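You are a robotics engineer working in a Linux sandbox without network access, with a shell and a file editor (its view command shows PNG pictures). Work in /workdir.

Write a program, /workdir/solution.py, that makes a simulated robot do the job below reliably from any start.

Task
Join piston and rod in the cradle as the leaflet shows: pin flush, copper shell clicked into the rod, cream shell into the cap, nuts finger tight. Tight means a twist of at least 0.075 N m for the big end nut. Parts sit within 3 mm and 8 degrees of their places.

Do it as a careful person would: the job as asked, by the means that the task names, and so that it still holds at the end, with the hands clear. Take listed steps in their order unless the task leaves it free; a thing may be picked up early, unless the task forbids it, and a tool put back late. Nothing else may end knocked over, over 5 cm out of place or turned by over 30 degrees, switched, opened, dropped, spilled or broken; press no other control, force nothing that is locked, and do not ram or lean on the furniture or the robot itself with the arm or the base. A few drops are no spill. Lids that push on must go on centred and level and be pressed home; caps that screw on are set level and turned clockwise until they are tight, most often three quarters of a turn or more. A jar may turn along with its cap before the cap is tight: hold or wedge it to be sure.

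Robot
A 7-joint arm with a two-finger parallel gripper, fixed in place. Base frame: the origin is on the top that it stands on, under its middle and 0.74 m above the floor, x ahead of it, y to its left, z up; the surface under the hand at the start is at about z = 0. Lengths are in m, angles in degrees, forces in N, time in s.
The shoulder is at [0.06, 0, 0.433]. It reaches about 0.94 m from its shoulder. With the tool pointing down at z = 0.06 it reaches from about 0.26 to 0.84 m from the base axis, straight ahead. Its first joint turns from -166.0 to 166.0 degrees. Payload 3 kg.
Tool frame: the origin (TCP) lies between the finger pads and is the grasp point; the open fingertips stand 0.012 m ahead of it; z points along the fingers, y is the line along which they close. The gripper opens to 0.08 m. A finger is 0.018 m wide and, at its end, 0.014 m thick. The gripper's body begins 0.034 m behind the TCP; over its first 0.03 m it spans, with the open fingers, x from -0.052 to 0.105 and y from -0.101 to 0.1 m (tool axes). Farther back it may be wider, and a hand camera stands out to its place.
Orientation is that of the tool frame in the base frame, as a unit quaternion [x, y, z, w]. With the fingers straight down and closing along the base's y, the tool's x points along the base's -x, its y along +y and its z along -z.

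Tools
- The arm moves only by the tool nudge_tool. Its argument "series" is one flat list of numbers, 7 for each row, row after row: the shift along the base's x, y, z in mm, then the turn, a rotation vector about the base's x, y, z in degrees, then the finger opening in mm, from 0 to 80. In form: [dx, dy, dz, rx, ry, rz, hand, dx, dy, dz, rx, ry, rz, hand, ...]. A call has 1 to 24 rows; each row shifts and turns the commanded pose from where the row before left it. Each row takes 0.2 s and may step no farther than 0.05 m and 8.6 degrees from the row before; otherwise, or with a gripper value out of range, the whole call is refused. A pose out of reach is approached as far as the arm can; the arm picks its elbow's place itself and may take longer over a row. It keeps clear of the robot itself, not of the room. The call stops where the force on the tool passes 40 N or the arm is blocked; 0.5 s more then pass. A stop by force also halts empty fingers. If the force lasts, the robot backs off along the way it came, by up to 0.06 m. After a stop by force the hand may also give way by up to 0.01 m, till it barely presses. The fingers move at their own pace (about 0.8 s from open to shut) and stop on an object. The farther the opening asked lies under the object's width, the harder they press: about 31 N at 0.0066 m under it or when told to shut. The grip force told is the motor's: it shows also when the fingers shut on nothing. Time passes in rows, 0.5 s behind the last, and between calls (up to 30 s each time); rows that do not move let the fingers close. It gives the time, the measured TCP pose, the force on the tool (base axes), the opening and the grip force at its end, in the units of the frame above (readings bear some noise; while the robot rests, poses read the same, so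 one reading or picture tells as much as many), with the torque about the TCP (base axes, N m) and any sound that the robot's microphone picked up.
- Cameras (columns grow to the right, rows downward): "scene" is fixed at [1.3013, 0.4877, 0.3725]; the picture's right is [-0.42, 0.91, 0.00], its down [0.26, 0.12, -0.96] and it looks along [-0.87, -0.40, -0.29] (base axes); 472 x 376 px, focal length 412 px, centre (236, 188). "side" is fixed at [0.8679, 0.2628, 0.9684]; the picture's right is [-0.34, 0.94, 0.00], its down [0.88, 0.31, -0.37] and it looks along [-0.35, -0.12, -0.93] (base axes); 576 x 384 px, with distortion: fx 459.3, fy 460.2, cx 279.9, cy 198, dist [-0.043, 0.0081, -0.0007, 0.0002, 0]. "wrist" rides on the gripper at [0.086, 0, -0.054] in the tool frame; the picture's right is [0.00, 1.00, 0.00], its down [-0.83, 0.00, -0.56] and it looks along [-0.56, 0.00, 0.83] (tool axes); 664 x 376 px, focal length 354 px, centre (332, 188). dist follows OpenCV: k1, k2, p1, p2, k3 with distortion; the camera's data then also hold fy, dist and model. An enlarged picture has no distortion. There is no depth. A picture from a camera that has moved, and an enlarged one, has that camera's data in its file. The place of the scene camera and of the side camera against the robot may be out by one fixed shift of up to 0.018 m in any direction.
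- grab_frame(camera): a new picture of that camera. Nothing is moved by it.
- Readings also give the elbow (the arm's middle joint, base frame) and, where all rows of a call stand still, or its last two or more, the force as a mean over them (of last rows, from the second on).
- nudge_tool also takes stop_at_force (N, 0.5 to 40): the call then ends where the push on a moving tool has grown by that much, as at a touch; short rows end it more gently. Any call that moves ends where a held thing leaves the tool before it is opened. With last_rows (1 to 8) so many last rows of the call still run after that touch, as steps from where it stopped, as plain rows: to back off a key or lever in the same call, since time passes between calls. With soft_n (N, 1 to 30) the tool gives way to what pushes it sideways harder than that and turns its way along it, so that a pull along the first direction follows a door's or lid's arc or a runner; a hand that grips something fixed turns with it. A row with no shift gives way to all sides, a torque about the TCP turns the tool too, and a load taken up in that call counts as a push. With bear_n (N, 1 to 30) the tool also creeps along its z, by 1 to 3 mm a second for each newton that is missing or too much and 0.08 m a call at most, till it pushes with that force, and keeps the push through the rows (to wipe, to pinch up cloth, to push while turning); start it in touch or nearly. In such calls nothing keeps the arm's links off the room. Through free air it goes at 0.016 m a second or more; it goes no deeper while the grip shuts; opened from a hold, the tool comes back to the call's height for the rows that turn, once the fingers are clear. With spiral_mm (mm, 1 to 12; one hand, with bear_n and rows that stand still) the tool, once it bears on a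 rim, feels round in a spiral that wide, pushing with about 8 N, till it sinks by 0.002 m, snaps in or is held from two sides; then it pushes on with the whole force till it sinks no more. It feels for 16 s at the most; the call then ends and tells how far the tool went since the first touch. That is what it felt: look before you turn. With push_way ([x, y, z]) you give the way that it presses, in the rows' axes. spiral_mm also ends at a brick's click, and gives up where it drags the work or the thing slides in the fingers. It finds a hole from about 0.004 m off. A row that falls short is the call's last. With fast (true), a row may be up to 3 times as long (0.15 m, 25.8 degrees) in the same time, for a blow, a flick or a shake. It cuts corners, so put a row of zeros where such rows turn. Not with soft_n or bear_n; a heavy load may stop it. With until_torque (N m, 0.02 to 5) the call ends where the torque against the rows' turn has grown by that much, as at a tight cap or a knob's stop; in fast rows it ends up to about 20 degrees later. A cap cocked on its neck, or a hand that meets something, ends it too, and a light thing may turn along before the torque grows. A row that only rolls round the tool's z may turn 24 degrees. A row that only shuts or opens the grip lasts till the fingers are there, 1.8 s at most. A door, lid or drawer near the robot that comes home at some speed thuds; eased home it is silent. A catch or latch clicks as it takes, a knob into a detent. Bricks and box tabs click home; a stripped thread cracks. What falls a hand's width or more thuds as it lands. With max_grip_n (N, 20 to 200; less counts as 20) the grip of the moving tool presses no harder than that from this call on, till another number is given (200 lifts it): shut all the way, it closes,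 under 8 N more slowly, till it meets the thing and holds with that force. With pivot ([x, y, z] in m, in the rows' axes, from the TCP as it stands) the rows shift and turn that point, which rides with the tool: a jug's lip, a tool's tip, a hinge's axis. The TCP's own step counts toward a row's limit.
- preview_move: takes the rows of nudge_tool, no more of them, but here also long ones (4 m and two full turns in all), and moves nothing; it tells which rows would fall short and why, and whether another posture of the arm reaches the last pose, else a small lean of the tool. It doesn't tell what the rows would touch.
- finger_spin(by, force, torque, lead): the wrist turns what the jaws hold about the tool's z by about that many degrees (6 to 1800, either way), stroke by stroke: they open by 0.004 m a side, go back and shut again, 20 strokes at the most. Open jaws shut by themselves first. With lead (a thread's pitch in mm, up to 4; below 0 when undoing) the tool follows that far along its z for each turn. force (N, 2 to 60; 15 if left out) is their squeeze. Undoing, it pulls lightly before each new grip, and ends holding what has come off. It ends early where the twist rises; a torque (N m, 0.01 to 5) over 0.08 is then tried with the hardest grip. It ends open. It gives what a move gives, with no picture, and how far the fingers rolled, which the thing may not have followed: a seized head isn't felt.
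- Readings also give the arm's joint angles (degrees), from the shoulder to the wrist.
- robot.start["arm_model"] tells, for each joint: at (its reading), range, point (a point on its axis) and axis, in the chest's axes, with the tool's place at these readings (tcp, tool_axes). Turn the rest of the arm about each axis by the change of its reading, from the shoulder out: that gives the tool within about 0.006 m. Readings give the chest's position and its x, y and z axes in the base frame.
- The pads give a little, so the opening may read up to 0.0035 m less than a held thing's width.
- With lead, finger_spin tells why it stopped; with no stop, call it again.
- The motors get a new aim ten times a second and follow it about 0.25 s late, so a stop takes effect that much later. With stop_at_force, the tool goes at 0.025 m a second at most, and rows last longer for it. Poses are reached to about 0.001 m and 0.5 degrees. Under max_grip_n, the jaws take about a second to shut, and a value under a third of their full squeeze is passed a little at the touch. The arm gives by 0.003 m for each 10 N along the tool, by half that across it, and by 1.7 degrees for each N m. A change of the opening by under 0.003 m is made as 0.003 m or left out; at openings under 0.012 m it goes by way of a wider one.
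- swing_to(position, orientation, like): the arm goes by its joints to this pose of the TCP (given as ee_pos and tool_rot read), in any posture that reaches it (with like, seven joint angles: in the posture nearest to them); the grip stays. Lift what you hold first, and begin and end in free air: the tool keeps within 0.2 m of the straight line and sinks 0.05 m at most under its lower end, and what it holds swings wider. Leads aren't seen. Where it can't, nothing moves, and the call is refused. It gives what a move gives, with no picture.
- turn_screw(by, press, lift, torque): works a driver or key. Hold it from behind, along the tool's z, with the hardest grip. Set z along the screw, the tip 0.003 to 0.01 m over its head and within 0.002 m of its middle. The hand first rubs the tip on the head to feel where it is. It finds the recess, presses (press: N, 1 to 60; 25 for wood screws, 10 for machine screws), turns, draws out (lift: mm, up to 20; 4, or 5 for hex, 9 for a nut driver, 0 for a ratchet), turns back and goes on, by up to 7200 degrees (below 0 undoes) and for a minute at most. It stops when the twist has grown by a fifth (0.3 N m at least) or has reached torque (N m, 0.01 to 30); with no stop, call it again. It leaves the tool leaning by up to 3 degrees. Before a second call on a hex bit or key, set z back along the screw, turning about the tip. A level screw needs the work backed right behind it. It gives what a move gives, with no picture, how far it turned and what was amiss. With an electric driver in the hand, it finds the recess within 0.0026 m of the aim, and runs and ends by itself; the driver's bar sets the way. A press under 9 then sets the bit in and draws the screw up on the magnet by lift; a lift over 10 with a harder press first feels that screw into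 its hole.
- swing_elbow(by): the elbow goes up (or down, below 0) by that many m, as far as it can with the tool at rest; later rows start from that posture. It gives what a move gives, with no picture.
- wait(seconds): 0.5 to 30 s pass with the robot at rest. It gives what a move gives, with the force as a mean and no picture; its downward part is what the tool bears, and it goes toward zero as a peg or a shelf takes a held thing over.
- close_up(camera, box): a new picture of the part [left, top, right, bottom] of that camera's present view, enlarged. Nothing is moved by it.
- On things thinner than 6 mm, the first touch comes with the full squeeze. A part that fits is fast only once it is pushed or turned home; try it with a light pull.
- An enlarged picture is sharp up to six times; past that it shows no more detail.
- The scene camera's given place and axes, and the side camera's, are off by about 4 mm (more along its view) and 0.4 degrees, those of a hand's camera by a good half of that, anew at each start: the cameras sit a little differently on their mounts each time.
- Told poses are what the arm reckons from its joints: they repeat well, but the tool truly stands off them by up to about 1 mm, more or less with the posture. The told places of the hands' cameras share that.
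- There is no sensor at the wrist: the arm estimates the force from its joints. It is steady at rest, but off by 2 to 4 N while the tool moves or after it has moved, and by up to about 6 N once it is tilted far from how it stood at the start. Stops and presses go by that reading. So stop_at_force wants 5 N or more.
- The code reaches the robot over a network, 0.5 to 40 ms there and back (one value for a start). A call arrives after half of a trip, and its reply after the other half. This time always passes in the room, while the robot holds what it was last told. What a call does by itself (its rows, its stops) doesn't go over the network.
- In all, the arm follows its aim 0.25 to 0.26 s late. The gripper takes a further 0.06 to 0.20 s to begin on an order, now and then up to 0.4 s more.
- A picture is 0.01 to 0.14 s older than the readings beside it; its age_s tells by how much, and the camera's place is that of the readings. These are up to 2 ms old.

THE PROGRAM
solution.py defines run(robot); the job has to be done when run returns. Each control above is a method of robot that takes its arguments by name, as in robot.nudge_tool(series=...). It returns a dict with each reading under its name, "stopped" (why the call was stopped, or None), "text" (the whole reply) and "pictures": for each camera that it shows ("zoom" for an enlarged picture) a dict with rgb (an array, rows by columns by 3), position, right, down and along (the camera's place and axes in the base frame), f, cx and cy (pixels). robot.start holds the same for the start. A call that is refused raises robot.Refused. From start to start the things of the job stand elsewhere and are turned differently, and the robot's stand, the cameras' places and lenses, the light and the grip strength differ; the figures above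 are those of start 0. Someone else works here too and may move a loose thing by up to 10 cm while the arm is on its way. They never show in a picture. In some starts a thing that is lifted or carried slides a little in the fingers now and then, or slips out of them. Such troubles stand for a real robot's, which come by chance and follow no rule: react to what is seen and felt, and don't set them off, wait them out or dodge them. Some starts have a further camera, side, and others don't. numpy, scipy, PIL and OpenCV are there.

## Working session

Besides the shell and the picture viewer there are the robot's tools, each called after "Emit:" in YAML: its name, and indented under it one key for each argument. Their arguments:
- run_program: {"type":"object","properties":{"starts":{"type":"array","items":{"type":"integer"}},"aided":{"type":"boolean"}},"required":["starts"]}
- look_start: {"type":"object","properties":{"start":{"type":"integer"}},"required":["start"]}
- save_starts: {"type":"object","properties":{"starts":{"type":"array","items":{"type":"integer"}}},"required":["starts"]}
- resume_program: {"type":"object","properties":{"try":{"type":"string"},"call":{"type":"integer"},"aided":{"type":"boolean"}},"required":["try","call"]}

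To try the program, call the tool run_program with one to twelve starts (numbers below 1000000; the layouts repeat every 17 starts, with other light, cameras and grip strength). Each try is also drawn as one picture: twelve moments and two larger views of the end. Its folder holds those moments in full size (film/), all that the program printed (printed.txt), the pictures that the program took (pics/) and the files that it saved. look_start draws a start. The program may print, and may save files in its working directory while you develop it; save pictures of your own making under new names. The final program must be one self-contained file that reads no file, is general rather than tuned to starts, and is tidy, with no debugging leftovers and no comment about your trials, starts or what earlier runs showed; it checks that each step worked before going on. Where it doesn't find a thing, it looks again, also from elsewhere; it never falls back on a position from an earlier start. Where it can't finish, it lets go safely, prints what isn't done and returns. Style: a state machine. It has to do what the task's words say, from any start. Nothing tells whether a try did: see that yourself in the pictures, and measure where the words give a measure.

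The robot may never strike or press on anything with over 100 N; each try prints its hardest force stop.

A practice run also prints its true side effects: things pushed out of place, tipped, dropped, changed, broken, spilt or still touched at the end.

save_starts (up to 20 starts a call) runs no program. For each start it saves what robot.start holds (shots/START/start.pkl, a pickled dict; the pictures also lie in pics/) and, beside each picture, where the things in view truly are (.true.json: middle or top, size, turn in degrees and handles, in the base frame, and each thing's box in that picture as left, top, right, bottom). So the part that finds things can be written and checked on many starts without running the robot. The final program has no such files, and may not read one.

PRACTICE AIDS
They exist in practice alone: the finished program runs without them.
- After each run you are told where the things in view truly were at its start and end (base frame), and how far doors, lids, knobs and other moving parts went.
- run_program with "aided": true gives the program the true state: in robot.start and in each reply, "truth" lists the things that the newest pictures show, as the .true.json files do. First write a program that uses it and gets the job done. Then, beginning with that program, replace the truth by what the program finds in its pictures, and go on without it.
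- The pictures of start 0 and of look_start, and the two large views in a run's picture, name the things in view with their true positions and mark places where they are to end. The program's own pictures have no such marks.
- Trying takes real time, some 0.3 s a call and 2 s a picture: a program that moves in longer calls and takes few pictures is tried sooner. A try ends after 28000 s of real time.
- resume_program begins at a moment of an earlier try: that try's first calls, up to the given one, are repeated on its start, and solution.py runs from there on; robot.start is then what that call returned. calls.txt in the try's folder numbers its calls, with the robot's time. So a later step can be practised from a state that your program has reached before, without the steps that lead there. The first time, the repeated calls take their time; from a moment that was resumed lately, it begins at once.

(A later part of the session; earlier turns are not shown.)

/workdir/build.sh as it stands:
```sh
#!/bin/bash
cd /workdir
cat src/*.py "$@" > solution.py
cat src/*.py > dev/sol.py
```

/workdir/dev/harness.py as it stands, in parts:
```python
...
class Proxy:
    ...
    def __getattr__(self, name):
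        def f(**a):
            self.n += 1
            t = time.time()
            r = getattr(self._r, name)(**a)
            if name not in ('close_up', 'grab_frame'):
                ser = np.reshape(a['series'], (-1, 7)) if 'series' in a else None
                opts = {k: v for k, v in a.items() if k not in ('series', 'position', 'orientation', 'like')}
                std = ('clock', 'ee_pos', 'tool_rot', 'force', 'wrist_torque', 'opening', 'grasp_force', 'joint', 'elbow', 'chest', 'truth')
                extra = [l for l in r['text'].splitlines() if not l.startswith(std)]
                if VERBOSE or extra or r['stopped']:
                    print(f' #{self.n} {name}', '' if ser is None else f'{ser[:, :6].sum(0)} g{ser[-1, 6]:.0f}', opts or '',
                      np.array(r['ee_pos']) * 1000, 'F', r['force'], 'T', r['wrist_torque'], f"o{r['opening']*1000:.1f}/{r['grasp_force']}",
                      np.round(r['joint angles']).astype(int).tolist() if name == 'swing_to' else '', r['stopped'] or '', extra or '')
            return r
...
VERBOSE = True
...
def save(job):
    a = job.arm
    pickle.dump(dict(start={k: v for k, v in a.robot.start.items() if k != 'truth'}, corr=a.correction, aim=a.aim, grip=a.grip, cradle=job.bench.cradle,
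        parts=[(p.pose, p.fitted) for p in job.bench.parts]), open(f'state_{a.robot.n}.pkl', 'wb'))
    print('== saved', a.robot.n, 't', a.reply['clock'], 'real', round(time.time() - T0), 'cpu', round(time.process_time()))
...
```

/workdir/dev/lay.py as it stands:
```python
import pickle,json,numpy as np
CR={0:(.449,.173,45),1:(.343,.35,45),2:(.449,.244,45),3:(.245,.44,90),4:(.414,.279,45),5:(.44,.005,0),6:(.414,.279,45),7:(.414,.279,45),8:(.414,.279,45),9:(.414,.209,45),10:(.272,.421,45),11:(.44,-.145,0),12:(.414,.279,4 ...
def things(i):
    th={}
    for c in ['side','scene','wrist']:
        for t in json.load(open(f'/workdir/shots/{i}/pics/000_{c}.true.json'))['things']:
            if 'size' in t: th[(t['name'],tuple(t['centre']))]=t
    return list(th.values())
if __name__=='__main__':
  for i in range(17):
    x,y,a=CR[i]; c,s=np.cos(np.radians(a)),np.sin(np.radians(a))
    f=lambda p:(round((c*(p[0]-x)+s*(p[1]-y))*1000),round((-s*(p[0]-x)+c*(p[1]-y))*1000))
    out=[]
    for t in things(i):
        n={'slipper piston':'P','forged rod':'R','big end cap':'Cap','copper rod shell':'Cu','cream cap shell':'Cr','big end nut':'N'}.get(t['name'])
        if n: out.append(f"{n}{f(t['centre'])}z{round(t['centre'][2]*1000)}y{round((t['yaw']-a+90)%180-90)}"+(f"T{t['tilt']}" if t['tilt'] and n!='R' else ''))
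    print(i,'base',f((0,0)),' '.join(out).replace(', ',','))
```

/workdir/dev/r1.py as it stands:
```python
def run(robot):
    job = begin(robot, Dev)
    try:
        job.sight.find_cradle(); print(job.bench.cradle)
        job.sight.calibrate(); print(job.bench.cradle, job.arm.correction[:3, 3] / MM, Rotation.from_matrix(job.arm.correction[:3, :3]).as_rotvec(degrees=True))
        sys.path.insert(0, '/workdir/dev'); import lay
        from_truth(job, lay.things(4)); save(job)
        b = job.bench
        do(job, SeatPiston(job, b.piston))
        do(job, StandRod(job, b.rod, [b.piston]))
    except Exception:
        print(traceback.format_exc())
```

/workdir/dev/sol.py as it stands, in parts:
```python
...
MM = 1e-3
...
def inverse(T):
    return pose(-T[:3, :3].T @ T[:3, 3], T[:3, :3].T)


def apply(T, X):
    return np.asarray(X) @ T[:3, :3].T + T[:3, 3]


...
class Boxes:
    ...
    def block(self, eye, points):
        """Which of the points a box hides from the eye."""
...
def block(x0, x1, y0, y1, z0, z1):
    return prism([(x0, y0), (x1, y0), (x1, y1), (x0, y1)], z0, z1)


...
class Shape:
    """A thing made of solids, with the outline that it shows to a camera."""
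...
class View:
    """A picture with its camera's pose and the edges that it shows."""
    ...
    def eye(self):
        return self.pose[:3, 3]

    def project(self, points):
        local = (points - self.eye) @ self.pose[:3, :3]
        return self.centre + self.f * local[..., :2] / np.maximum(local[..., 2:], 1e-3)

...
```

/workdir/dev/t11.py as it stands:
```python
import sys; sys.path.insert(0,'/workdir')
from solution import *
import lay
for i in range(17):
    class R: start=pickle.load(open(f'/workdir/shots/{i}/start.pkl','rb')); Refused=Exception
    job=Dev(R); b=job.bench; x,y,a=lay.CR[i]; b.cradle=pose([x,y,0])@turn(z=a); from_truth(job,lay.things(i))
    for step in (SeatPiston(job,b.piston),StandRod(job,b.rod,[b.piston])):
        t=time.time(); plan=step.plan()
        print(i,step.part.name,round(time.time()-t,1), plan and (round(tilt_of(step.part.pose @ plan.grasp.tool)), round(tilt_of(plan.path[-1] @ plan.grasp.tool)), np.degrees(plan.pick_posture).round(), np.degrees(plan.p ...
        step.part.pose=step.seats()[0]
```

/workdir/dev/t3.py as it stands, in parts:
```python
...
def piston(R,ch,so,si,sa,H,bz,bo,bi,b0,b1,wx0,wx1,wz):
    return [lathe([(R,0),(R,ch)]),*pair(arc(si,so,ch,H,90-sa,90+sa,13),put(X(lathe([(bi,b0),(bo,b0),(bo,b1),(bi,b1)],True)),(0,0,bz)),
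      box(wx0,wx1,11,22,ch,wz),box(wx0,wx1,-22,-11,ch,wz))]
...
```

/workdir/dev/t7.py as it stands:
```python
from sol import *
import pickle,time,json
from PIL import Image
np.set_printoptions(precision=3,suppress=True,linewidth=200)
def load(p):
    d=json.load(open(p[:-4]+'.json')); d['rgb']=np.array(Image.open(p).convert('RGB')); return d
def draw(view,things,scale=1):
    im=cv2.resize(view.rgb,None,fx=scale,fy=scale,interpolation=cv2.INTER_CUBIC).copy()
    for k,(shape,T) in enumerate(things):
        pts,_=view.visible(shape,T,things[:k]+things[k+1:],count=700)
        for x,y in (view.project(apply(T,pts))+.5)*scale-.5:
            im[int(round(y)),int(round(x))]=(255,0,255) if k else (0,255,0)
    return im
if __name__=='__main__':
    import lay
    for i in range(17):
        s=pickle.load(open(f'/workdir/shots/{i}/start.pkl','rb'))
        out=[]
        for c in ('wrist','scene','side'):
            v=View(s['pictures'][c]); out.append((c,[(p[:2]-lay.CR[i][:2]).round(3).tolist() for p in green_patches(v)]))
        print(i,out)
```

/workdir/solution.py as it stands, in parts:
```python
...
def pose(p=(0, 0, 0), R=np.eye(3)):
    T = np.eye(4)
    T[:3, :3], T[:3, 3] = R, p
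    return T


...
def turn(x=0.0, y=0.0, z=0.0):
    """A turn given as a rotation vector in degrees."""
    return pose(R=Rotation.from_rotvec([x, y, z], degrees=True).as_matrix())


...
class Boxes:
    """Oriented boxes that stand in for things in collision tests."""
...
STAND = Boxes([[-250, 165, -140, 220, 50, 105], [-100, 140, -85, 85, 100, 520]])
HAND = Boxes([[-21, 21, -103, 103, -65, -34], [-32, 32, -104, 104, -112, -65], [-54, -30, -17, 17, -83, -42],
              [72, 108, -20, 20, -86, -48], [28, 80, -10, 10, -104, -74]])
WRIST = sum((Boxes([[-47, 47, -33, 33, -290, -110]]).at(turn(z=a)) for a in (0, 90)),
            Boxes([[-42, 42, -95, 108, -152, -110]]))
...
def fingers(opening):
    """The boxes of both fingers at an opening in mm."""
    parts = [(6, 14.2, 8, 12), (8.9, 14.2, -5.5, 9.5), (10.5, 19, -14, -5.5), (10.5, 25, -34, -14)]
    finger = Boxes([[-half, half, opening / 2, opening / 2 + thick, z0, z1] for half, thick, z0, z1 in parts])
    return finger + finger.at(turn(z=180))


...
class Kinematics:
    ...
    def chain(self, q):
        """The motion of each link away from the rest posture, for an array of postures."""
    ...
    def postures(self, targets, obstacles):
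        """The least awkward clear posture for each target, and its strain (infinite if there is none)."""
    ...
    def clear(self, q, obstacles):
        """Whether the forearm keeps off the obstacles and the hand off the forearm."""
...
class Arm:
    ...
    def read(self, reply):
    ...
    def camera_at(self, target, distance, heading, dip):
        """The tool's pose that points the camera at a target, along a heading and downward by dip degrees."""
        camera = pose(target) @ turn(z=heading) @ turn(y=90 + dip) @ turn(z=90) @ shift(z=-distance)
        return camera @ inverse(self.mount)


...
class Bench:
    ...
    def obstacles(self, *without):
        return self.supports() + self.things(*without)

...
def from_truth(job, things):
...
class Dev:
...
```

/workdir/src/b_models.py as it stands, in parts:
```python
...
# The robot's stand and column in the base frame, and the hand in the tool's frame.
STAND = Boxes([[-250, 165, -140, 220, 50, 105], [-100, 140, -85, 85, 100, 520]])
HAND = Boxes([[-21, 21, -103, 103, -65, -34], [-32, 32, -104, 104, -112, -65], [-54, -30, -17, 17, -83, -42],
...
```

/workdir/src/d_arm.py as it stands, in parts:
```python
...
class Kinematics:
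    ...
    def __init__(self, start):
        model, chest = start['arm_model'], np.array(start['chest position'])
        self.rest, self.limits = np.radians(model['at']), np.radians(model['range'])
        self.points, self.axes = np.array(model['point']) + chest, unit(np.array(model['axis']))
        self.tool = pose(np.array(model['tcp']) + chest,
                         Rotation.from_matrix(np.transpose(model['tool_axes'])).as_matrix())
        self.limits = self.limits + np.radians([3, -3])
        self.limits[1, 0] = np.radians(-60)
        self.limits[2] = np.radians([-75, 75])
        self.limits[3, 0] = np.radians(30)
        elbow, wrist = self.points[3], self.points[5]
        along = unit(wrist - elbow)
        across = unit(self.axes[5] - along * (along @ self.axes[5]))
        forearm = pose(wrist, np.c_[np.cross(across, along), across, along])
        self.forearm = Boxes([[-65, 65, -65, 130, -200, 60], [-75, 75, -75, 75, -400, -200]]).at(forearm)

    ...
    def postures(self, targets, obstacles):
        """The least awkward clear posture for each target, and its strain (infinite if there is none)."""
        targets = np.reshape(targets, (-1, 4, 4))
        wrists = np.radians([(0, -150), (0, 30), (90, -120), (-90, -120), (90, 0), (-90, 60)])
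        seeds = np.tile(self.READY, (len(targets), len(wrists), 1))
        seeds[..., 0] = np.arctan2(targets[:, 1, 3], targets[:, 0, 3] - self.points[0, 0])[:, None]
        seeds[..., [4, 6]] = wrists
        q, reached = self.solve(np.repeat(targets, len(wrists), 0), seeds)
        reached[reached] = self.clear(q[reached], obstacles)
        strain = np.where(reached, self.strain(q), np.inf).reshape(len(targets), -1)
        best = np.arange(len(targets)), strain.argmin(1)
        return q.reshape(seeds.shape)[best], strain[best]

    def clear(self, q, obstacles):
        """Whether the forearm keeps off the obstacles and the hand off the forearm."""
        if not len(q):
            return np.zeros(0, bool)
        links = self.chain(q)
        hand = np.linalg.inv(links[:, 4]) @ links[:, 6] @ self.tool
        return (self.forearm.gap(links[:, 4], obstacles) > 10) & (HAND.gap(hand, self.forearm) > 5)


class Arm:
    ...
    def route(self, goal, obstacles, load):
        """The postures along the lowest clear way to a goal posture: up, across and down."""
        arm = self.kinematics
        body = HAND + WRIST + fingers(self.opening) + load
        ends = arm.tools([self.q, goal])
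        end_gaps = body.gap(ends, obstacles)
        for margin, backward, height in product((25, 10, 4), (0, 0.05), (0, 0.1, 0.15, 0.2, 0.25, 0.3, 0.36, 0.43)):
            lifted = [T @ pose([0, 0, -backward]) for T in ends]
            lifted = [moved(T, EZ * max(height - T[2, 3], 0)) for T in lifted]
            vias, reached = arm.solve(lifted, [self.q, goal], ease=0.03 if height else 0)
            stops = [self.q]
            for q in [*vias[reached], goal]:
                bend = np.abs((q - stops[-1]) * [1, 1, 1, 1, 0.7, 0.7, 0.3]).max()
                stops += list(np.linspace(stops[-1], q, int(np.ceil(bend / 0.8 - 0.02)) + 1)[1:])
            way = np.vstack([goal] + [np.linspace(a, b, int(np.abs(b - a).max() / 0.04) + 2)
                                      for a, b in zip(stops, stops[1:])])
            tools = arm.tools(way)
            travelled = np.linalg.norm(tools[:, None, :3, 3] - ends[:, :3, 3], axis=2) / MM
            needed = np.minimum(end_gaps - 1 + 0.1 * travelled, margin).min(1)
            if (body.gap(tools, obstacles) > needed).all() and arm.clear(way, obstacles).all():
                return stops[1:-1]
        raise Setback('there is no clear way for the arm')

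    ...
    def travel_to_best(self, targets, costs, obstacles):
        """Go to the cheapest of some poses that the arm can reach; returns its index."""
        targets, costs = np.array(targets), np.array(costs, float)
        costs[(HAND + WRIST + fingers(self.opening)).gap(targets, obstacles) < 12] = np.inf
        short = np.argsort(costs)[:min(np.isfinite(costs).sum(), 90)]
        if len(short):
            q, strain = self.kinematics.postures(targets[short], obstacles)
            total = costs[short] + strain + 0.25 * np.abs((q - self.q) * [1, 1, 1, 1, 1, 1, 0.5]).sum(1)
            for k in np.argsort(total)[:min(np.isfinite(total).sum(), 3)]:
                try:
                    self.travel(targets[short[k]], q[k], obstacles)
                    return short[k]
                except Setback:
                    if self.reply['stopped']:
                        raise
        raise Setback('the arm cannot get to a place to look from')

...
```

```bash
cd /workdir; cat runs/010*/printed.txt | cut -c1-260; ls runs/010*
```

```text
 #1 nudge_tool [ 0.   0.  60.7  0.   0.   0. ] g80  [475.6  24.  380.5] F [0.0, 0.1, -0.7] T [-0.23, 0.02, 0.14] o80.1/0.0   
 #2 swing_to   [427.8  -0.2 422.5] F [0.1, 1.2, -0.4] T [-0.18, -0.11, 0.01] o80.1/0.0 [0, -19, 0, 138, 0, 80, 0]  
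[[ 0.71 -0.71  0.    0.42]
 [ 0.71  0.71  0.    0.28]
 [ 0.    0.    1.    0.  ]
 [ 0.    0.    0.    1.  ]]
 #5 swing_to   [411.1 290.6 191.9] F [-0.3, -0.6, 0.9] T [0.11, -0.07, -0.04] o80.1/0.0 [38, 18, 1, 132, -1, 49, 0]  
 #7 swing_to   [476.9 287.5 175.2] F [-1.1, 0.6, 0.3] T [-0.09, -0.31, -0.05] o80.1/0.2 [27, 23, 6, 129, 6, 38, -152]  
 #9 swing_to   [476.6 287.4 200. ] F [-0.8, 1.4, -0.3] T [-0.29, -0.11, -0.11] o80.1/0.1 [27, 20, 6, 129, 6, 41, -152]  
 #10 swing_to   [442.2 289.  199.6] F [0.8, 0.5, -0.1] T [-0.02, 0.01, 0.0] o80.1/0.2 [32, 16, 3, 135, 20, 38, -53]  
 #11 swing_to   [410.8 285.1 199.5] F [-0.2, 0.1, -0.1] T [-0.13, -0.08, -0.04] o80.1/0.1 [38, 13, -2, 141, 34, 36, 46]  
 #12 swing_to   [411.5 285.5 192.2] F [-0.9, 0.4, 0.4] T [-0.15, -0.13, 0.12] o80.1/0.1 [38, 14, -2, 141, 35, 35, 46]  
 #14 swing_to   [411.4 285.3 250.1] F [-0.9, 0.8, -0.1] T [-0.17, -0.3, -0.14] o80.1/0.0 [38, 5, -3, 142, 29, 42, 52]  
 #15 swing_to   [406.7 291.  249.9] F [0.6, -0.3, -0.4] T [-0.07, 0.02, 0.05] o80.1/0.1 [39, 5, 5, 142, -30, 42, -52]  
 #16 swing_to   [406.9 291.  191.5] F [0.6, -0.5, 0.7] T [-0.04, 0.11, 0.01] o80.1/0.1 [39, 14, 4, 141, -36, 35, -45]  
 #18 nudge_tool [0. 0. 0. 0. 0. 0.] g30  [406.8 290.9 191.7] F [0.8, -0.5, 0.7] T [-0.05, 0.12, 0.01] o29.9/0.1   ['mean force: [0.65, -0.58, 0.68]']
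 #20 nudge_tool [0. 0. 0. 0. 0. 0.] g80  [406.9 291.  191.8] F [-0.6, 0.5, 0.2] T [-0.27, -0.11, 0.02] o80.1/0.0   ['mean force: [-0.24, 0.23, 0.24]']
[[ 0.71 -0.71  0.    0.41]
 [ 0.71  0.71 -0.    0.28]
 [ 0.    0.    1.    0.  ]
 [ 0.    0.    0.    1.  ]] [-0.83 -2.25  3.12] [0.08 0.   0.01]
== saved 20 t 26.0 real 20 cpu 3
 #21 swing_to   [406.6 291.3 250.1] F [-0.4, 0.5, -1.2] T [-0.16, -0.03, 0.01] o80.1/0.1 [38, 5, 6, 142, -30, 42, -52]  
 #22 swing_to   [256.1 160.2  91.6] F [1.0, 0.3, 0.1] T [-0.05, 0.11, -0.06] o80.1/0.0 [20, 21, 12, 162, -79, 20, 10]  
  fit piston [23] 0.83 moved [ 0.05 -0.38  0.18] [0.19 0.13 0.03] sway [-0.03  0.02 -0.02]
Traceback (most recent call last):
  File "solution.py", line 1314, in run
    do(job, SeatPiston(job, b.piston))
    ~~^^^^^^^^^^^^^^^^^^^^^^^^^^^^^^^^
  File "solution.py", line 1297, in do
    views = job.sight.measure(step.part)
  File "solution.py", line 979, in measure
    views.append(self.look_at(part, views))
                 ~~~~~~~~~~~~^^^^^^^^^^^^^
  File "solution.py", line 962, in look_at
    return self.look(part.middle, part.shape.radius * 1.1 + 0.012, ways, costs, earlier)
           ~~~~~~~~~^^^^^^^^^^^^^^^^^^^^^^^^^^^^^^^^^^^^^^^^^^^^^^^^^^^^^^^^^^^^^^^^^^^^
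  File "solution.py", line 951, in look
    self.arm.travel_to_best(tools, costs, self.bench.obstacles())
    ~~~~~~~~~~~~~~~~~~~~~~~^^^^^^^^^^^^^^^^^^^^^^^^^^^^^^^^^^^^^^
  File "solution.py", line 726, in travel_to_best
    raise Setback('the arm cannot get to a place to look from')
<run_path>.Setback: the arm cannot get to a place to look from

calls.txt
film
film.png
ov_0023.png
pics
printed.txt
solution.py
state_20.pkl
```

```bash
cd /workdir; cat > dev/t12.py <<'E'
import sys; sys.path.insert(0,'/workdir')
from solution import *
import lay
i=4
class R: start=pickle.load(open(f'/workdir/shots/{i}/start.pkl','rb')); Refused=Exception
job=Dev(R); b=job.bench; x,y,a=lay.CR[i]; b.cradle=pose([x,y,0])@turn(z=a); from_truth(job,lay.things(i))
arm=job.arm; K=arm.kinematics
for d in (135,255):
  for dip in (40,56,72):
    tools=np.array([arm.camera_at(b.piston.middle,d,h,dip) for h in range(0,360,30)])
    gap=(HAND+WRIST+fingers(80)).gap(tools,b.obstacles())
    q,s=K.postures(tools,b.obstacles()); q0,s0=K.postures(tools,STAND);q1,s1=K.postures(tools,Boxes([[-1,1,-1,1,-900,-800]]))
    print(d,dip,'gap',gap.round()); print('   ',s,'\n   ',s0,'\n   ',s1)
arm.q=np.radians([20, 21, 12, 162, -79, 20, 10])
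print(K.clear(arm.q[None],b.obstacles()), K.forearm.gap(K.chain(arm.q[None])[:,4],b.obstacles()))
E
cd dev; python3 t12.py; grep -h leaflet ../shots/*/pics/*.true.json | python3 -c "
import sys,re
print(set(re.findall(r'\{\"name\": \"piston leaflet[^}]*\}',sys.stdin.read())))" | cut -c1-1500
```

```text
135 40 gap [ 5. -3. 15. 14. 21. 21. 21. 21. 21. 15. 15.  5.]
    [1.66 2.41 1.52 1.09 1.07 1.29 1.73  inf 2.44 0.79 1.42 0.96] 
    [1.66 2.41 1.52 1.09 1.07 1.29 1.73  inf 2.44 0.79 1.42 0.96] 
    [1.66 2.41 1.52 1.09 1.07 1.29 1.73 0.99 0.78 0.79 0.87 0.96]
135 56 gap [21. 21. 21. 17. 21. 21. 21. 21. 21. 18. 21. 21.]
    [0.83 0.83 0.83 0.85 0.87 0.89 0.91 0.93 0.93 0.9  0.87 0.85] 
    [0.83 0.83 0.83 0.85 0.87 0.89 0.91 0.93 0.93 0.9  0.87 0.85] 
    [0.83 0.83 0.83 0.85 0.87 0.89 0.91 0.93 0.93 0.9  0.87 0.85]
135 72 gap [ 21.  19.  19.  10.  10.  -5.   2. -21.  -5.  10.  16.  16.]
    [0.54 0.64 0.94 0.57 1.82  inf 1.46  inf 1.78 0.91 0.69 0.58] 
    [0.54 0.64 0.94 0.57 1.82  inf 1.46  inf 1.78 0.91 0.69 0.58] 
    [0.54 0.64 0.55 0.57 0.66 0.83 1.46  inf 1.78 0.91 0.69 0.58]
255 40 gap [-46. -87. -61.  14.  72.  97.  52.  40.  20.  41.  52.   1.]
    [ inf  inf  inf  inf 3.42 0.78 0.35 0.38 0.69 1.65  inf 2.83] 
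    [ inf  inf  inf  inf 3.42 0.78 0.35 0.38 0.69 1.65  inf 2.83] 
    [ inf  inf  inf 2.71 3.42 0.78 0.35 0.38 0.69 1.65  inf 2.83]
255 56 gap [ 18. -31.   5.  14.  36.  72.  65.  61.  44.  63.  26.  -1.]
    [ inf  inf  inf  inf  inf 4.39 4.09 4.    inf  inf  inf  inf] 
    [ inf  inf  inf  inf  inf 4.39 4.09 4.    inf  inf  inf  inf] 
    [ inf  inf  inf  inf  inf 4.39 4.09 4.    inf  inf  inf  inf]
255 72 gap [29. 28. 54. 25. 22.  7. 16. 16. 31. 18. 26. 49.]
    [ inf  inf  inf  inf  inf  inf  inf 2.38  inf 2.63 2.94  inf] 
    [ inf  inf  inf  inf  inf  inf  inf 2.38  inf 2.63 2.94  inf] 
    [ inf  inf  inf  inf  inf  inf  inf 2.38  inf 2.63 2.94  inf]
[False] [9.06]
{'{"name": "piston leaflet", "centre": [0.241, 0.549, 0.133], "size": [0.42, 0.193, 0.265], "yaw": 52.0, "tilt": 0, "foot_top_z": [0.0, 0.265], "box": [336, 0, 664, 233]}', '{"name": "piston leaflet", "centre": [0.192, 0.617, 0.133], "size": [0.42, 0.193, 0.265], "yaw": 56.0, "tilt": 0, "foot_top_z": [0.0, 0.265], "box": [139, -5, 305, 108]}', '{"name": "piston leaflet", "centre": [0.016, 0.598, 0.133], "size": [0.42, 0.193, 0.265], "yaw": 33.0, "tilt": 0, "foot_top_z": [0.0, 0.265], "box": [299, 74, 472, 238]}', '{"name": "piston leaflet", "centre": [0.016, 0.598, 0.133], "size": [0.42, 0.193, 0.265], "yaw": 33.0, "tilt": 0, "foot_top_z": [0.0, 0.265], "box": [34, -3, 234, 152]}', '{"name": "piston leaflet", "centre": [0.016, 0.598, 0.133], "size": [0.42, 0.193, 0.265], "yaw": 33.0, "tilt": 0, "foot_top_z": [0.0, 0.265], "box": [358, 0, 664, 299]}', '{"name": "piston leaflet", "centre": [0.347, 0.318, 0.133], "size": [0.42, 0.193, 0.265], "yaw": -7.0, "tilt": 0, "foot_top_z": [0.0, 0.265], "box": [132, 61, 285, 168]}', '{"name": "piston leaflet", "centre": [0.241, 0.549, 0.133], "size": [0.42, 0.193,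 0.265], "yaw": 52.0, "tilt": 0, "foot_top_z": [0.0, 0.265], "box": [0, 108, 130, 280]}', '{"name": "piston leaflet", "centre": [0.347, 0.318, 0.133], "size": [0.42, 0.193, 0.265], "yaw": -7.0, "tilt": 0, "foot_top_z": [0.0, 0.265], "box": [466, 0, 664, 202]}', '{"name": "piston leaflet", "centre": [0.18, 0.498, 0.133], "size": [0.42, 0.193, 0.265], "yaw": 50.0, "tilt": 0, "foot_
```

```bash
cd /workdir/dev; cat > t13.py <<'E'
from t7 import *
import lay
for i in range(17):
    x,y,a=lay.CR[i]; C=pose([x,y,0])@turn(z=a)
    for t in lay.things(i):
        if 'leaflet' in t['name']:
            L=inverse(C)@pose(t['centre'])@turn(z=t['yaw'])
            print(i,(L[:2,3]/MM).round(),(t['yaw']-a+90)%180-90,(apply(L,[[-.21,-.0965,0],[.21,-.0965,0],[-.21,.0965,0],[.21,.0965,0]])[:,:2]/MM).round().tolist())
ims=[]
for i,c in ((10,'scene'),(10,'side'),(5,'scene'),(11,'side'),(7,'scene'),(15,'side')):
    s=pickle.load(open(f'/workdir/shots/{i}/start.pkl','rb')); v=View(s['pictures'][c])
    sh=Shape([block(-160,160,-130,215,70,100)])
    im=draw(v,[(sh,np.eye(4))],2); 
    p=(v.project(np.array([0,0.04,.1]))*2).astype(int); im=np.pad(im,((400,400),(400,400),(0,0)))[p[1]+150:p[1]+650,p[0]+100:p[0]+700]
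    ims.append(im)
Image.fromarray(np.vstack([np.hstack(ims[k:k+3]) for k in (0,3)])).save('/tmp/m.png')
E
python3 t13.py
```

```text
1 [ 82. 296.] 11.0 [[-106.0, 161.0], [307.0, 241.0], [-143.0, 350.0], [270.0, 430.0]]
2 [-58. 324.] -7.0 [[-278.0, 254.0], [139.0, 202.0], [-255.0, 445.0], [162.0, 394.0]]
5 [-93. 313.] -7.0 [[-313.0, 243.0], [104.0, 192.0], [-290.0, 434.0], [127.0, 383.0]]
7 [ 69. 313.] 7.0 [[-128.0, 192.0], [289.0, 243.0], [-152.0, 383.0], [265.0, 435.0]]
8 [-11. 320.] 5.0 [[-211.0, 206.0], [207.0, 242.0], [-228.0, 398.0], [190.0, 435.0]]
10 [-56. 306.] -12.0 [[-281.0, 255.0], [129.0, 168.0], [-241.0, 444.0], [170.0, 357.0]]
11 [  6. 272.] -5.0 [[-212.0, 194.0], [207.0, 158.0], [-195.0, 386.0], [224.0, 350.0]]Traceback (most recent call last):
  File "/workdir/dev/t13.py", line 16, in <module>
    Image.fromarray(np.vstack([np.hstack(ims[k:k+3]) for k in (0,3)])).save('/tmp/m.png')
                    ~~~~~~~~~^^^^^^^^^^^^^^^^^^^^^^^^^^^^^^^^^^^^^^^^
    return _nx.concatenate(arrs, 0, dtype=dtype, casting=casting)
           ~~~~~~~~~~~~~~~^^^^^^^^^^^^^^^^^^^^^^^^^^^^^^^^^^^^^^^
ValueError: all the input array dimensions except for the concatenation axis must match exactly, but along dimension 1, the array at index 0 has size 1800 and the array at index 1 has size 1200
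```

View /tmp/m.png

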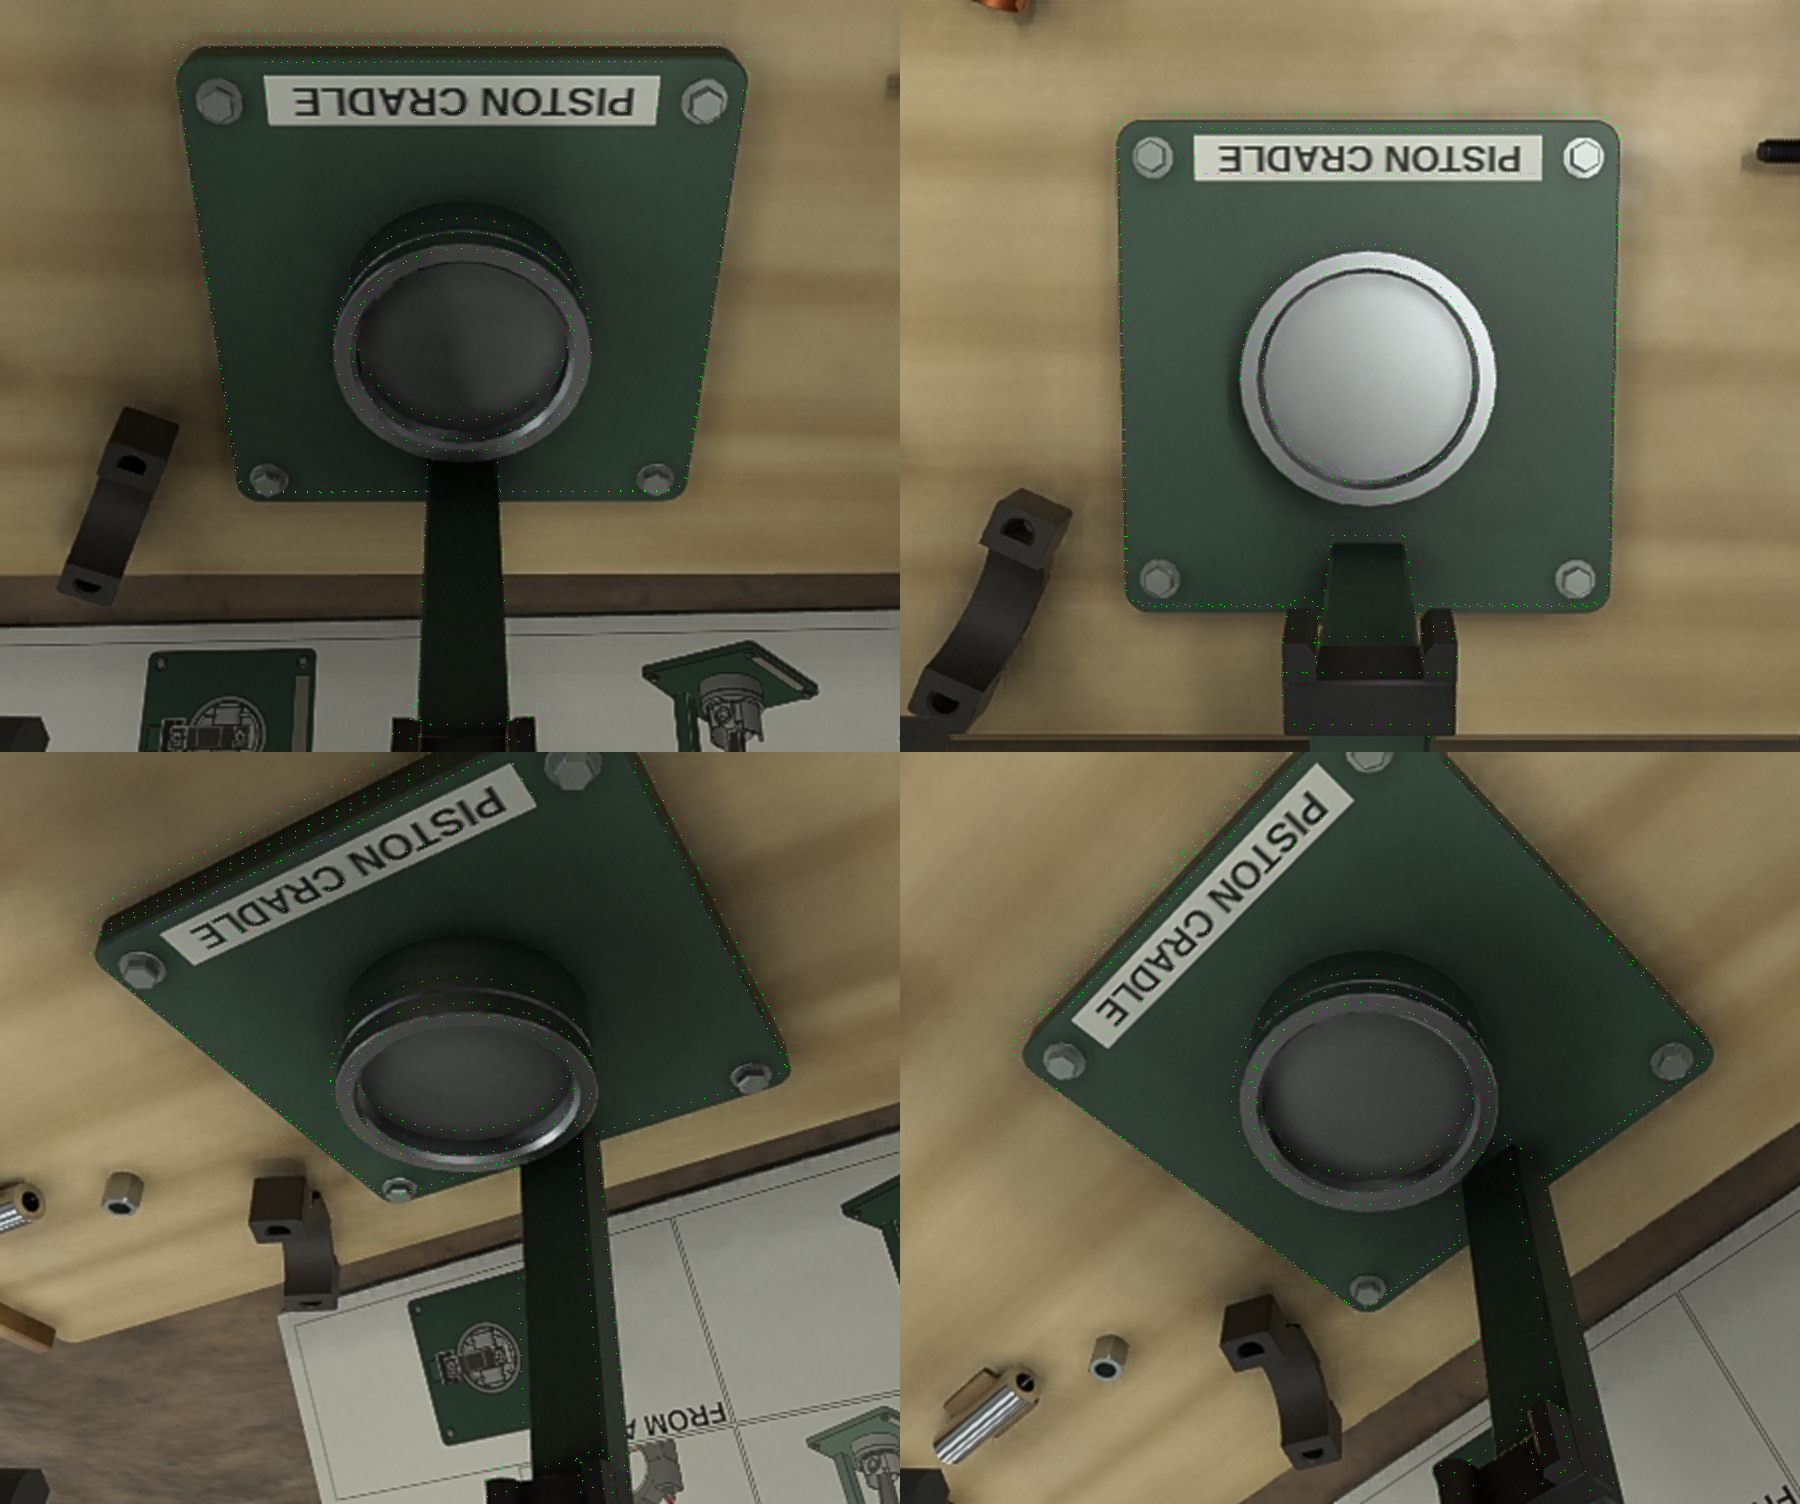

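```bash
cd /workdir/dev; python3 - <<'E'
s=open('t13.py').read()
s=s.replace("im=np.pad(im,((400,400),(400,400),(0,0)))[p[1]+150:p[1]+650,p[0]+100:p[0]+700]","im=np.pad(im,((900,900),(900,900),(0,0)))[p[1]+700:p[1]+1100,p[0]+650:p[0]+1150]").replace("(7,'scene')","(5,'side')")
s=s.replace("im=draw(v,[(sh,np.eye(4))],2)","im=cv2.dilate(draw(v,[(sh,np.eye(4))],2),np.ones((2,2)))")
open('t13.py','w').write(s)
E
python3 t13.py >/dev/null
```

```text
(no output)
```

View /tmp/m.png

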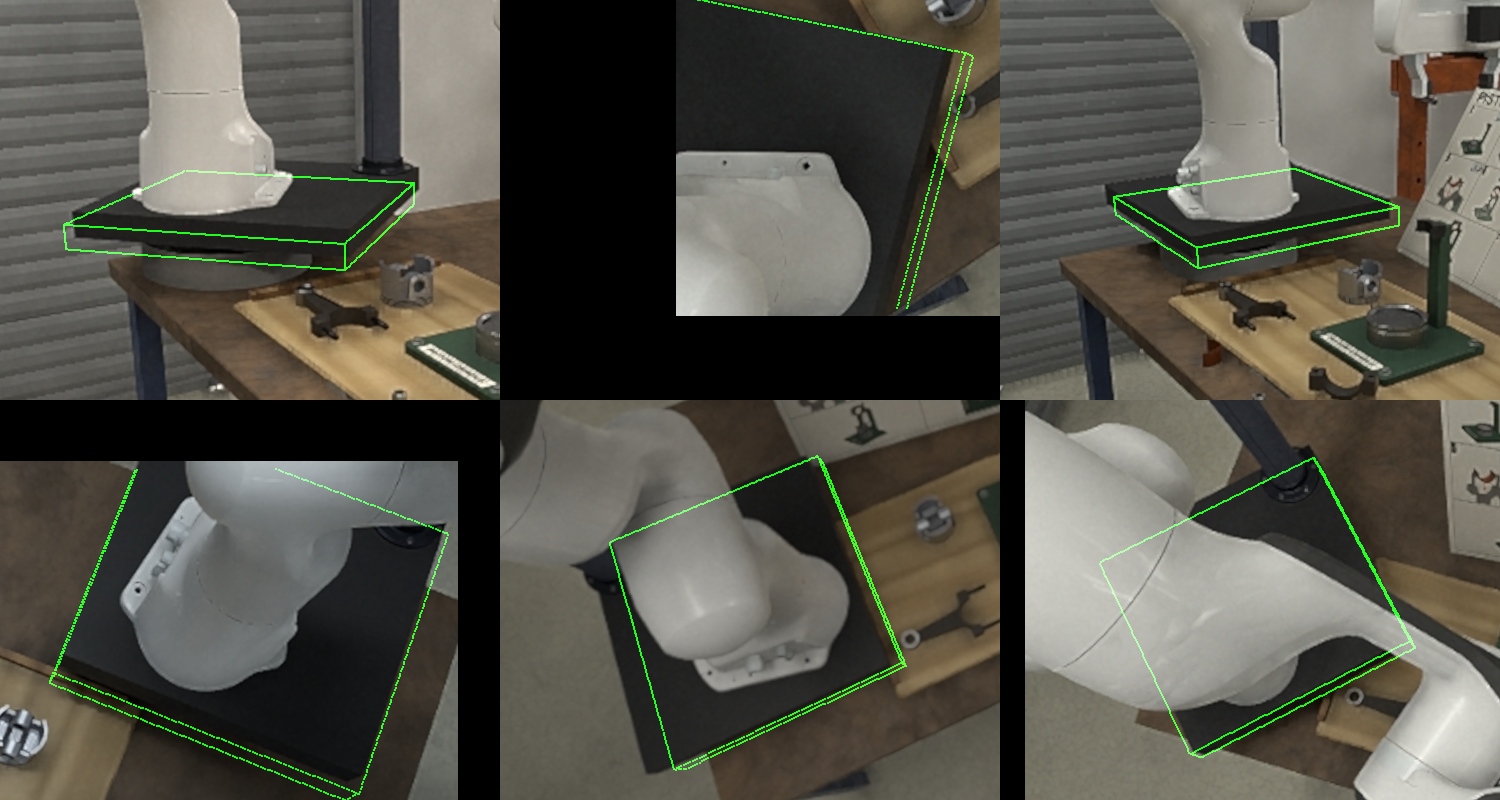

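```bash
cd /workdir; python3 - <<'E'
s=open('src/b_models.py').read()
s=s.replace("STAND = Boxes([[-250, 165, -140, 220, 50, 105], [-100, 140, -85, 85, 100, 520]])","STAND = Boxes([[-210, 152, -132, 217, 68, 102], [-80, 130, -70, 70, 100, 520], [-200, -120, 150, 230, 100, 1200]])")
open('src/b_models.py','w').write(s)
s=open('src/d_arm.py').read()
s=s.replace("Boxes([[-65, 65, -65, 130, -200, 60], [-75, 75, -75, 75, -400, -200]])","Boxes([[-55, 55, -60, 125, -200, 50], [-65, 65, -65, 65, -400, -200]])")
s=s.replace("reached[reached] = self.clear(q[reached], obstacles)","reached[reached] = self.clear(q[reached], obstacles, 10)")
s=s.replace("def clear(self, q, obstacles):","def clear(self, q, obstacles, margin=0):")
s=s.replace("(self.forearm.gap(links[:, 4], obstacles) > 10) & (HAND.gap(hand, self.forearm) > 5)","(self.forearm.gap(links[:, 4], obstacles) > margin) & (HAND.gap(hand, self.forearm) > margin)")
s=s.replace("and arm.clear(way, obstacles).all():","and arm.clear(way[travelled.min(1) > 15], obstacles).all():")
s=s.replace("[:min(np.isfinite(costs).sum(), 90)]","[:min(np.isfinite(costs).sum(), 200)]")
open('src/d_arm.py','w').write(s)
s=open('dev/harness.py').read()
s=s.replace("'chest', 'truth')","'chest', 'truth', 'mean force')").replace("if VERBOSE or extra or r['stopped']:","if VERBOSE and name != 'swing_to' or extra or r['stopped']:")
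open('dev/harness.py','w').write(s)
E
./build.sh dev/harness.py dev/r1.py; cd dev; python3 t11.py | grep -E "^(5|10|11|15) "
```

```text
5 piston 0.3 (-24, -24, array([   8.,   23.,   10.,  161.,  -86.,   27., -169.]), array([   1.,   24.,   -7.,  146.,   66.,   29., -159.]))
5 rod 0.2 (-14, 76, array([ -65.,   29.,   20.,  162.,  -88.,   19., -135.]), array([ -1.,  46.,   0., 101.,  -1., 109.,  -3.]))
10 piston 0.0 None
10 rod 0.2 (-14, 76, array([   5.,   33.,   29.,  157.,  -70.,   20., -121.]), array([ 55.,  58.,   1.,  77.,  12., 120.,   6.]))
11 piston 0.2 (-28, -28, array([ -64.,   23.,   14.,  163.,   37.,   21., -177.]), array([ -31.,   28.,   -0.,  136.,   41.,   38., -158.]))
11 rod 0.3 (-14, 76, array([ -81.,   30.,   20.,  152.,  -74.,   23., -168.]), array([-14.,  49.,  -0.,  95., -14., 111., -12.]))
15 piston 0.4 (-24, -24, array([  59.,   29.,  -18.,  147.,  124.,   26., -156.]), array([  62.,   24.,   -9.,  144.,   76.,   28., -154.]))
15 rod 0.1 None
```

Emit:
run_program:
  starts: [4]
  aided: true

```text
start 4: the program ran to its end; ended at 119 s after 87 calls; force stops 0; side effects: none; picture: runs/011_start4/film.png
truly, at the start (base frame, m): slipper piston middle [0.262, 0.134, 0.036], turned 45.0 degrees; forged rod middle [0.344, 0.068, 0.022], turned -52.0 degrees; bright piston pin middle [0.569, 0.449, 0.02], turned -42.0 degrees; big end cap middle [0.445, 0.419, 0.027], turned -160.0 degrees; copper rod shell middle [0.591, 0.276, 0.023], turned -63.0 degrees; cream cap shell middle [0.465, 0.108, 0.023], turned 58.0 degrees; big end nut middle [0.57, 0.155, 0.007], turned 156.0 degrees; big end nut middle [0.515, 0.418, 0.019], turned -18.0 degrees; piston cradle middle [0.414, 0.279, 0.089], turned 45.0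 degrees; piston job board middle [0.428, 0.265, 0.012], turned 45.0 degrees
truly, at the end (base frame, m): slipper piston middle [0.413, 0.279, 0.07], turned 45.0 degrees; forged rod middle [0.408, 0.284, 0.132], turned -135.0 degrees; bright piston pin middle [0.569, 0.449, 0.02], turned -45.0 degrees; big end cap middle [0.445, 0.419, 0.027], turned -160.0 degrees; copper rod shell middle [0.591, 0.276, 0.023], turned -63.0 degrees; cream cap shell middle [0.465, 0.108, 0.023], turned 58.0 degrees; big end nut middle [0.57, 0.155, 0.007], turned 156.0 degrees; big end nut middle [0.515, 0.418, 0.019], turned -18.0 degrees; piston cradle middle [0.414, 0.279, 0.089], turned 45.0 degrees; piston job board middle [0.428, 0.265, 0.012], turned 45.0 degrees; piston leaflet middle [0.227, 0.453, 0.133], turned 46.0 degrees
0.1, 0.5, -0.6] T [0.0, -0.13, -0.1] o62.0/0.0   
  fit piston [49, 52] 0.80 moved [-0.19 -0.3   0.63] [-0.04 -0.01 -0.13] sway [-0.02 -0.1   0.07]
piston [-0.18 -0.31  0.63] [-0.04 -0.01 -0.13]
== saved 52 t 70.5 real 67 cpu 7
  fit rod [56] 0.83 moved [-0.38 -0.04  0.08] [ 0.08  0.07 -0.02] sway [-0.01 -0.   -0.03]
  fit rod [56, 59] 0.83 moved [-0.23  0.1  -0.12] [-0.08 -0.16 -0.28] sway [ 0.09 -0.01 -0.02]
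plan 0.2 (np.float64(-9.99999999999994), np.float64(80.07788789024167), array([ -23.,   31.,   23.,  154.,  -77.,   19., -150.]), array([ 39.,  60.,  -0.,  75.,  -6., 125.,  -7.]))
  fit rod [56, 59, 62] 0.79 moved [-0.08 -0.35 -0.2 ] [-0.01 -0.07 -0.32] sway [-0.17  0.79 -0.15]
 #63 nudge_tool [0. 0. 0. 0. 0. 0.] g36  [347.8  73.6  68.9] F [0.3, -0.8, 0.0] T [0.13, -0.08, 0.01] o36.1/0.1   
 #64 nudge_tool [ -0.76  -2.54 -13.85   0.     0.     0.  ] g36  [346.7  71.   54.6] F [0.3, 0.9, 1.8] T [-0.17, -0.07, 0.07] o36.1/0.1   
 #65 nudge_tool [ -3.44  -3.44 -27.57   0.     0.     0.  ] g36 {'stop_at_force': 9} [344.   67.7  27.3] F [0.2, -0.2, -0.8] T [-0.19, 0.14, -0.13] o36.1/0.1   
 #66 nudge_tool [0. 0. 0. 0. 0. 0.] g0  [343.9  67.7  27.3] F [-1.1, -0.8, 4.5] T [-0.28, -0.06, -0.16] o26.0/37.9   
 #67 nudge_tool [ 1.67  1.5  41.65  0.27  0.05 -0.03] g0  [345.   68.8  68.8] F [-0.3, 0.0, -3.7] T [-0.06, -0.07, 0.06] o26.0/37.9   
 #73 nudge_tool [ -8.62   8.4  -20.84  -0.12   0.08   0.23] g0  [418.7 280.7 162. ] F [-3.1, 1.2, -3.1] T [0.13, -0.5, 0.37] o26.0/37.5   
  fit rod [74] 0.64 moved [ 0.32 -0.14 -0.07] [ 0.12  0.13 -0.06] sway [ 0.18 -0.12 -0.  ]
 #75 nudge_tool [ 0.32  0.13 -1.95 -0.    0.18  0.07] g0  [418.8 280.4 160.6] F [-2.4, 0.8, -2.7] T [0.13, -0.57, 0.28] o26.0/38.0   
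 #76 nudge_tool [ -0.  -0. -27.   0.  -0.   0.] g0 {'stop_at_force': 6} [418.4 280.2 133. ] F [-1.7, 1.4, -2.8] T [0.14, -0.37, 0.11] o26.0/37.7   
left 0.5843814043858364
 #77 nudge_tool [-6.99  7.01 -0.27 -6.58 -6.57  0.  ] g0 {'stop_at_force': 8} [411.8 287.1 133.4] F [-2.2, 1.4, -4.2] T [0.05, -0.46, 0.23] o26.0/38.1   
left 0.5385572482748942
 #78 nudge_tool [0. 0. 0. 0. 0. 0.] g34  [411.8 287.1 133.5] F [-2.1, 1.0, -0.1] T [0.09, -0.45, 0.17] o34.1/0.0   
 #79 nudge_tool [27.25 28.51  6.69  0.    0.    0.  ] g34  [438.8 316.3 139.9] F [-3.4, 2.3, 0.9] T [0.12, -0.46, 0.42] o34.1/0.1   
  fit rod [82, 87] 0.73 moved [-0.22  0.08 -0.58] [ 0.23  0.26 -0.23] sway [ 0.63 -0.24 -0.27]
rod [-0.5   0.32 -0.58] [ 0.23  0.26 -0.23]
== saved 87 t 119.4 real 114 cpu 11
```

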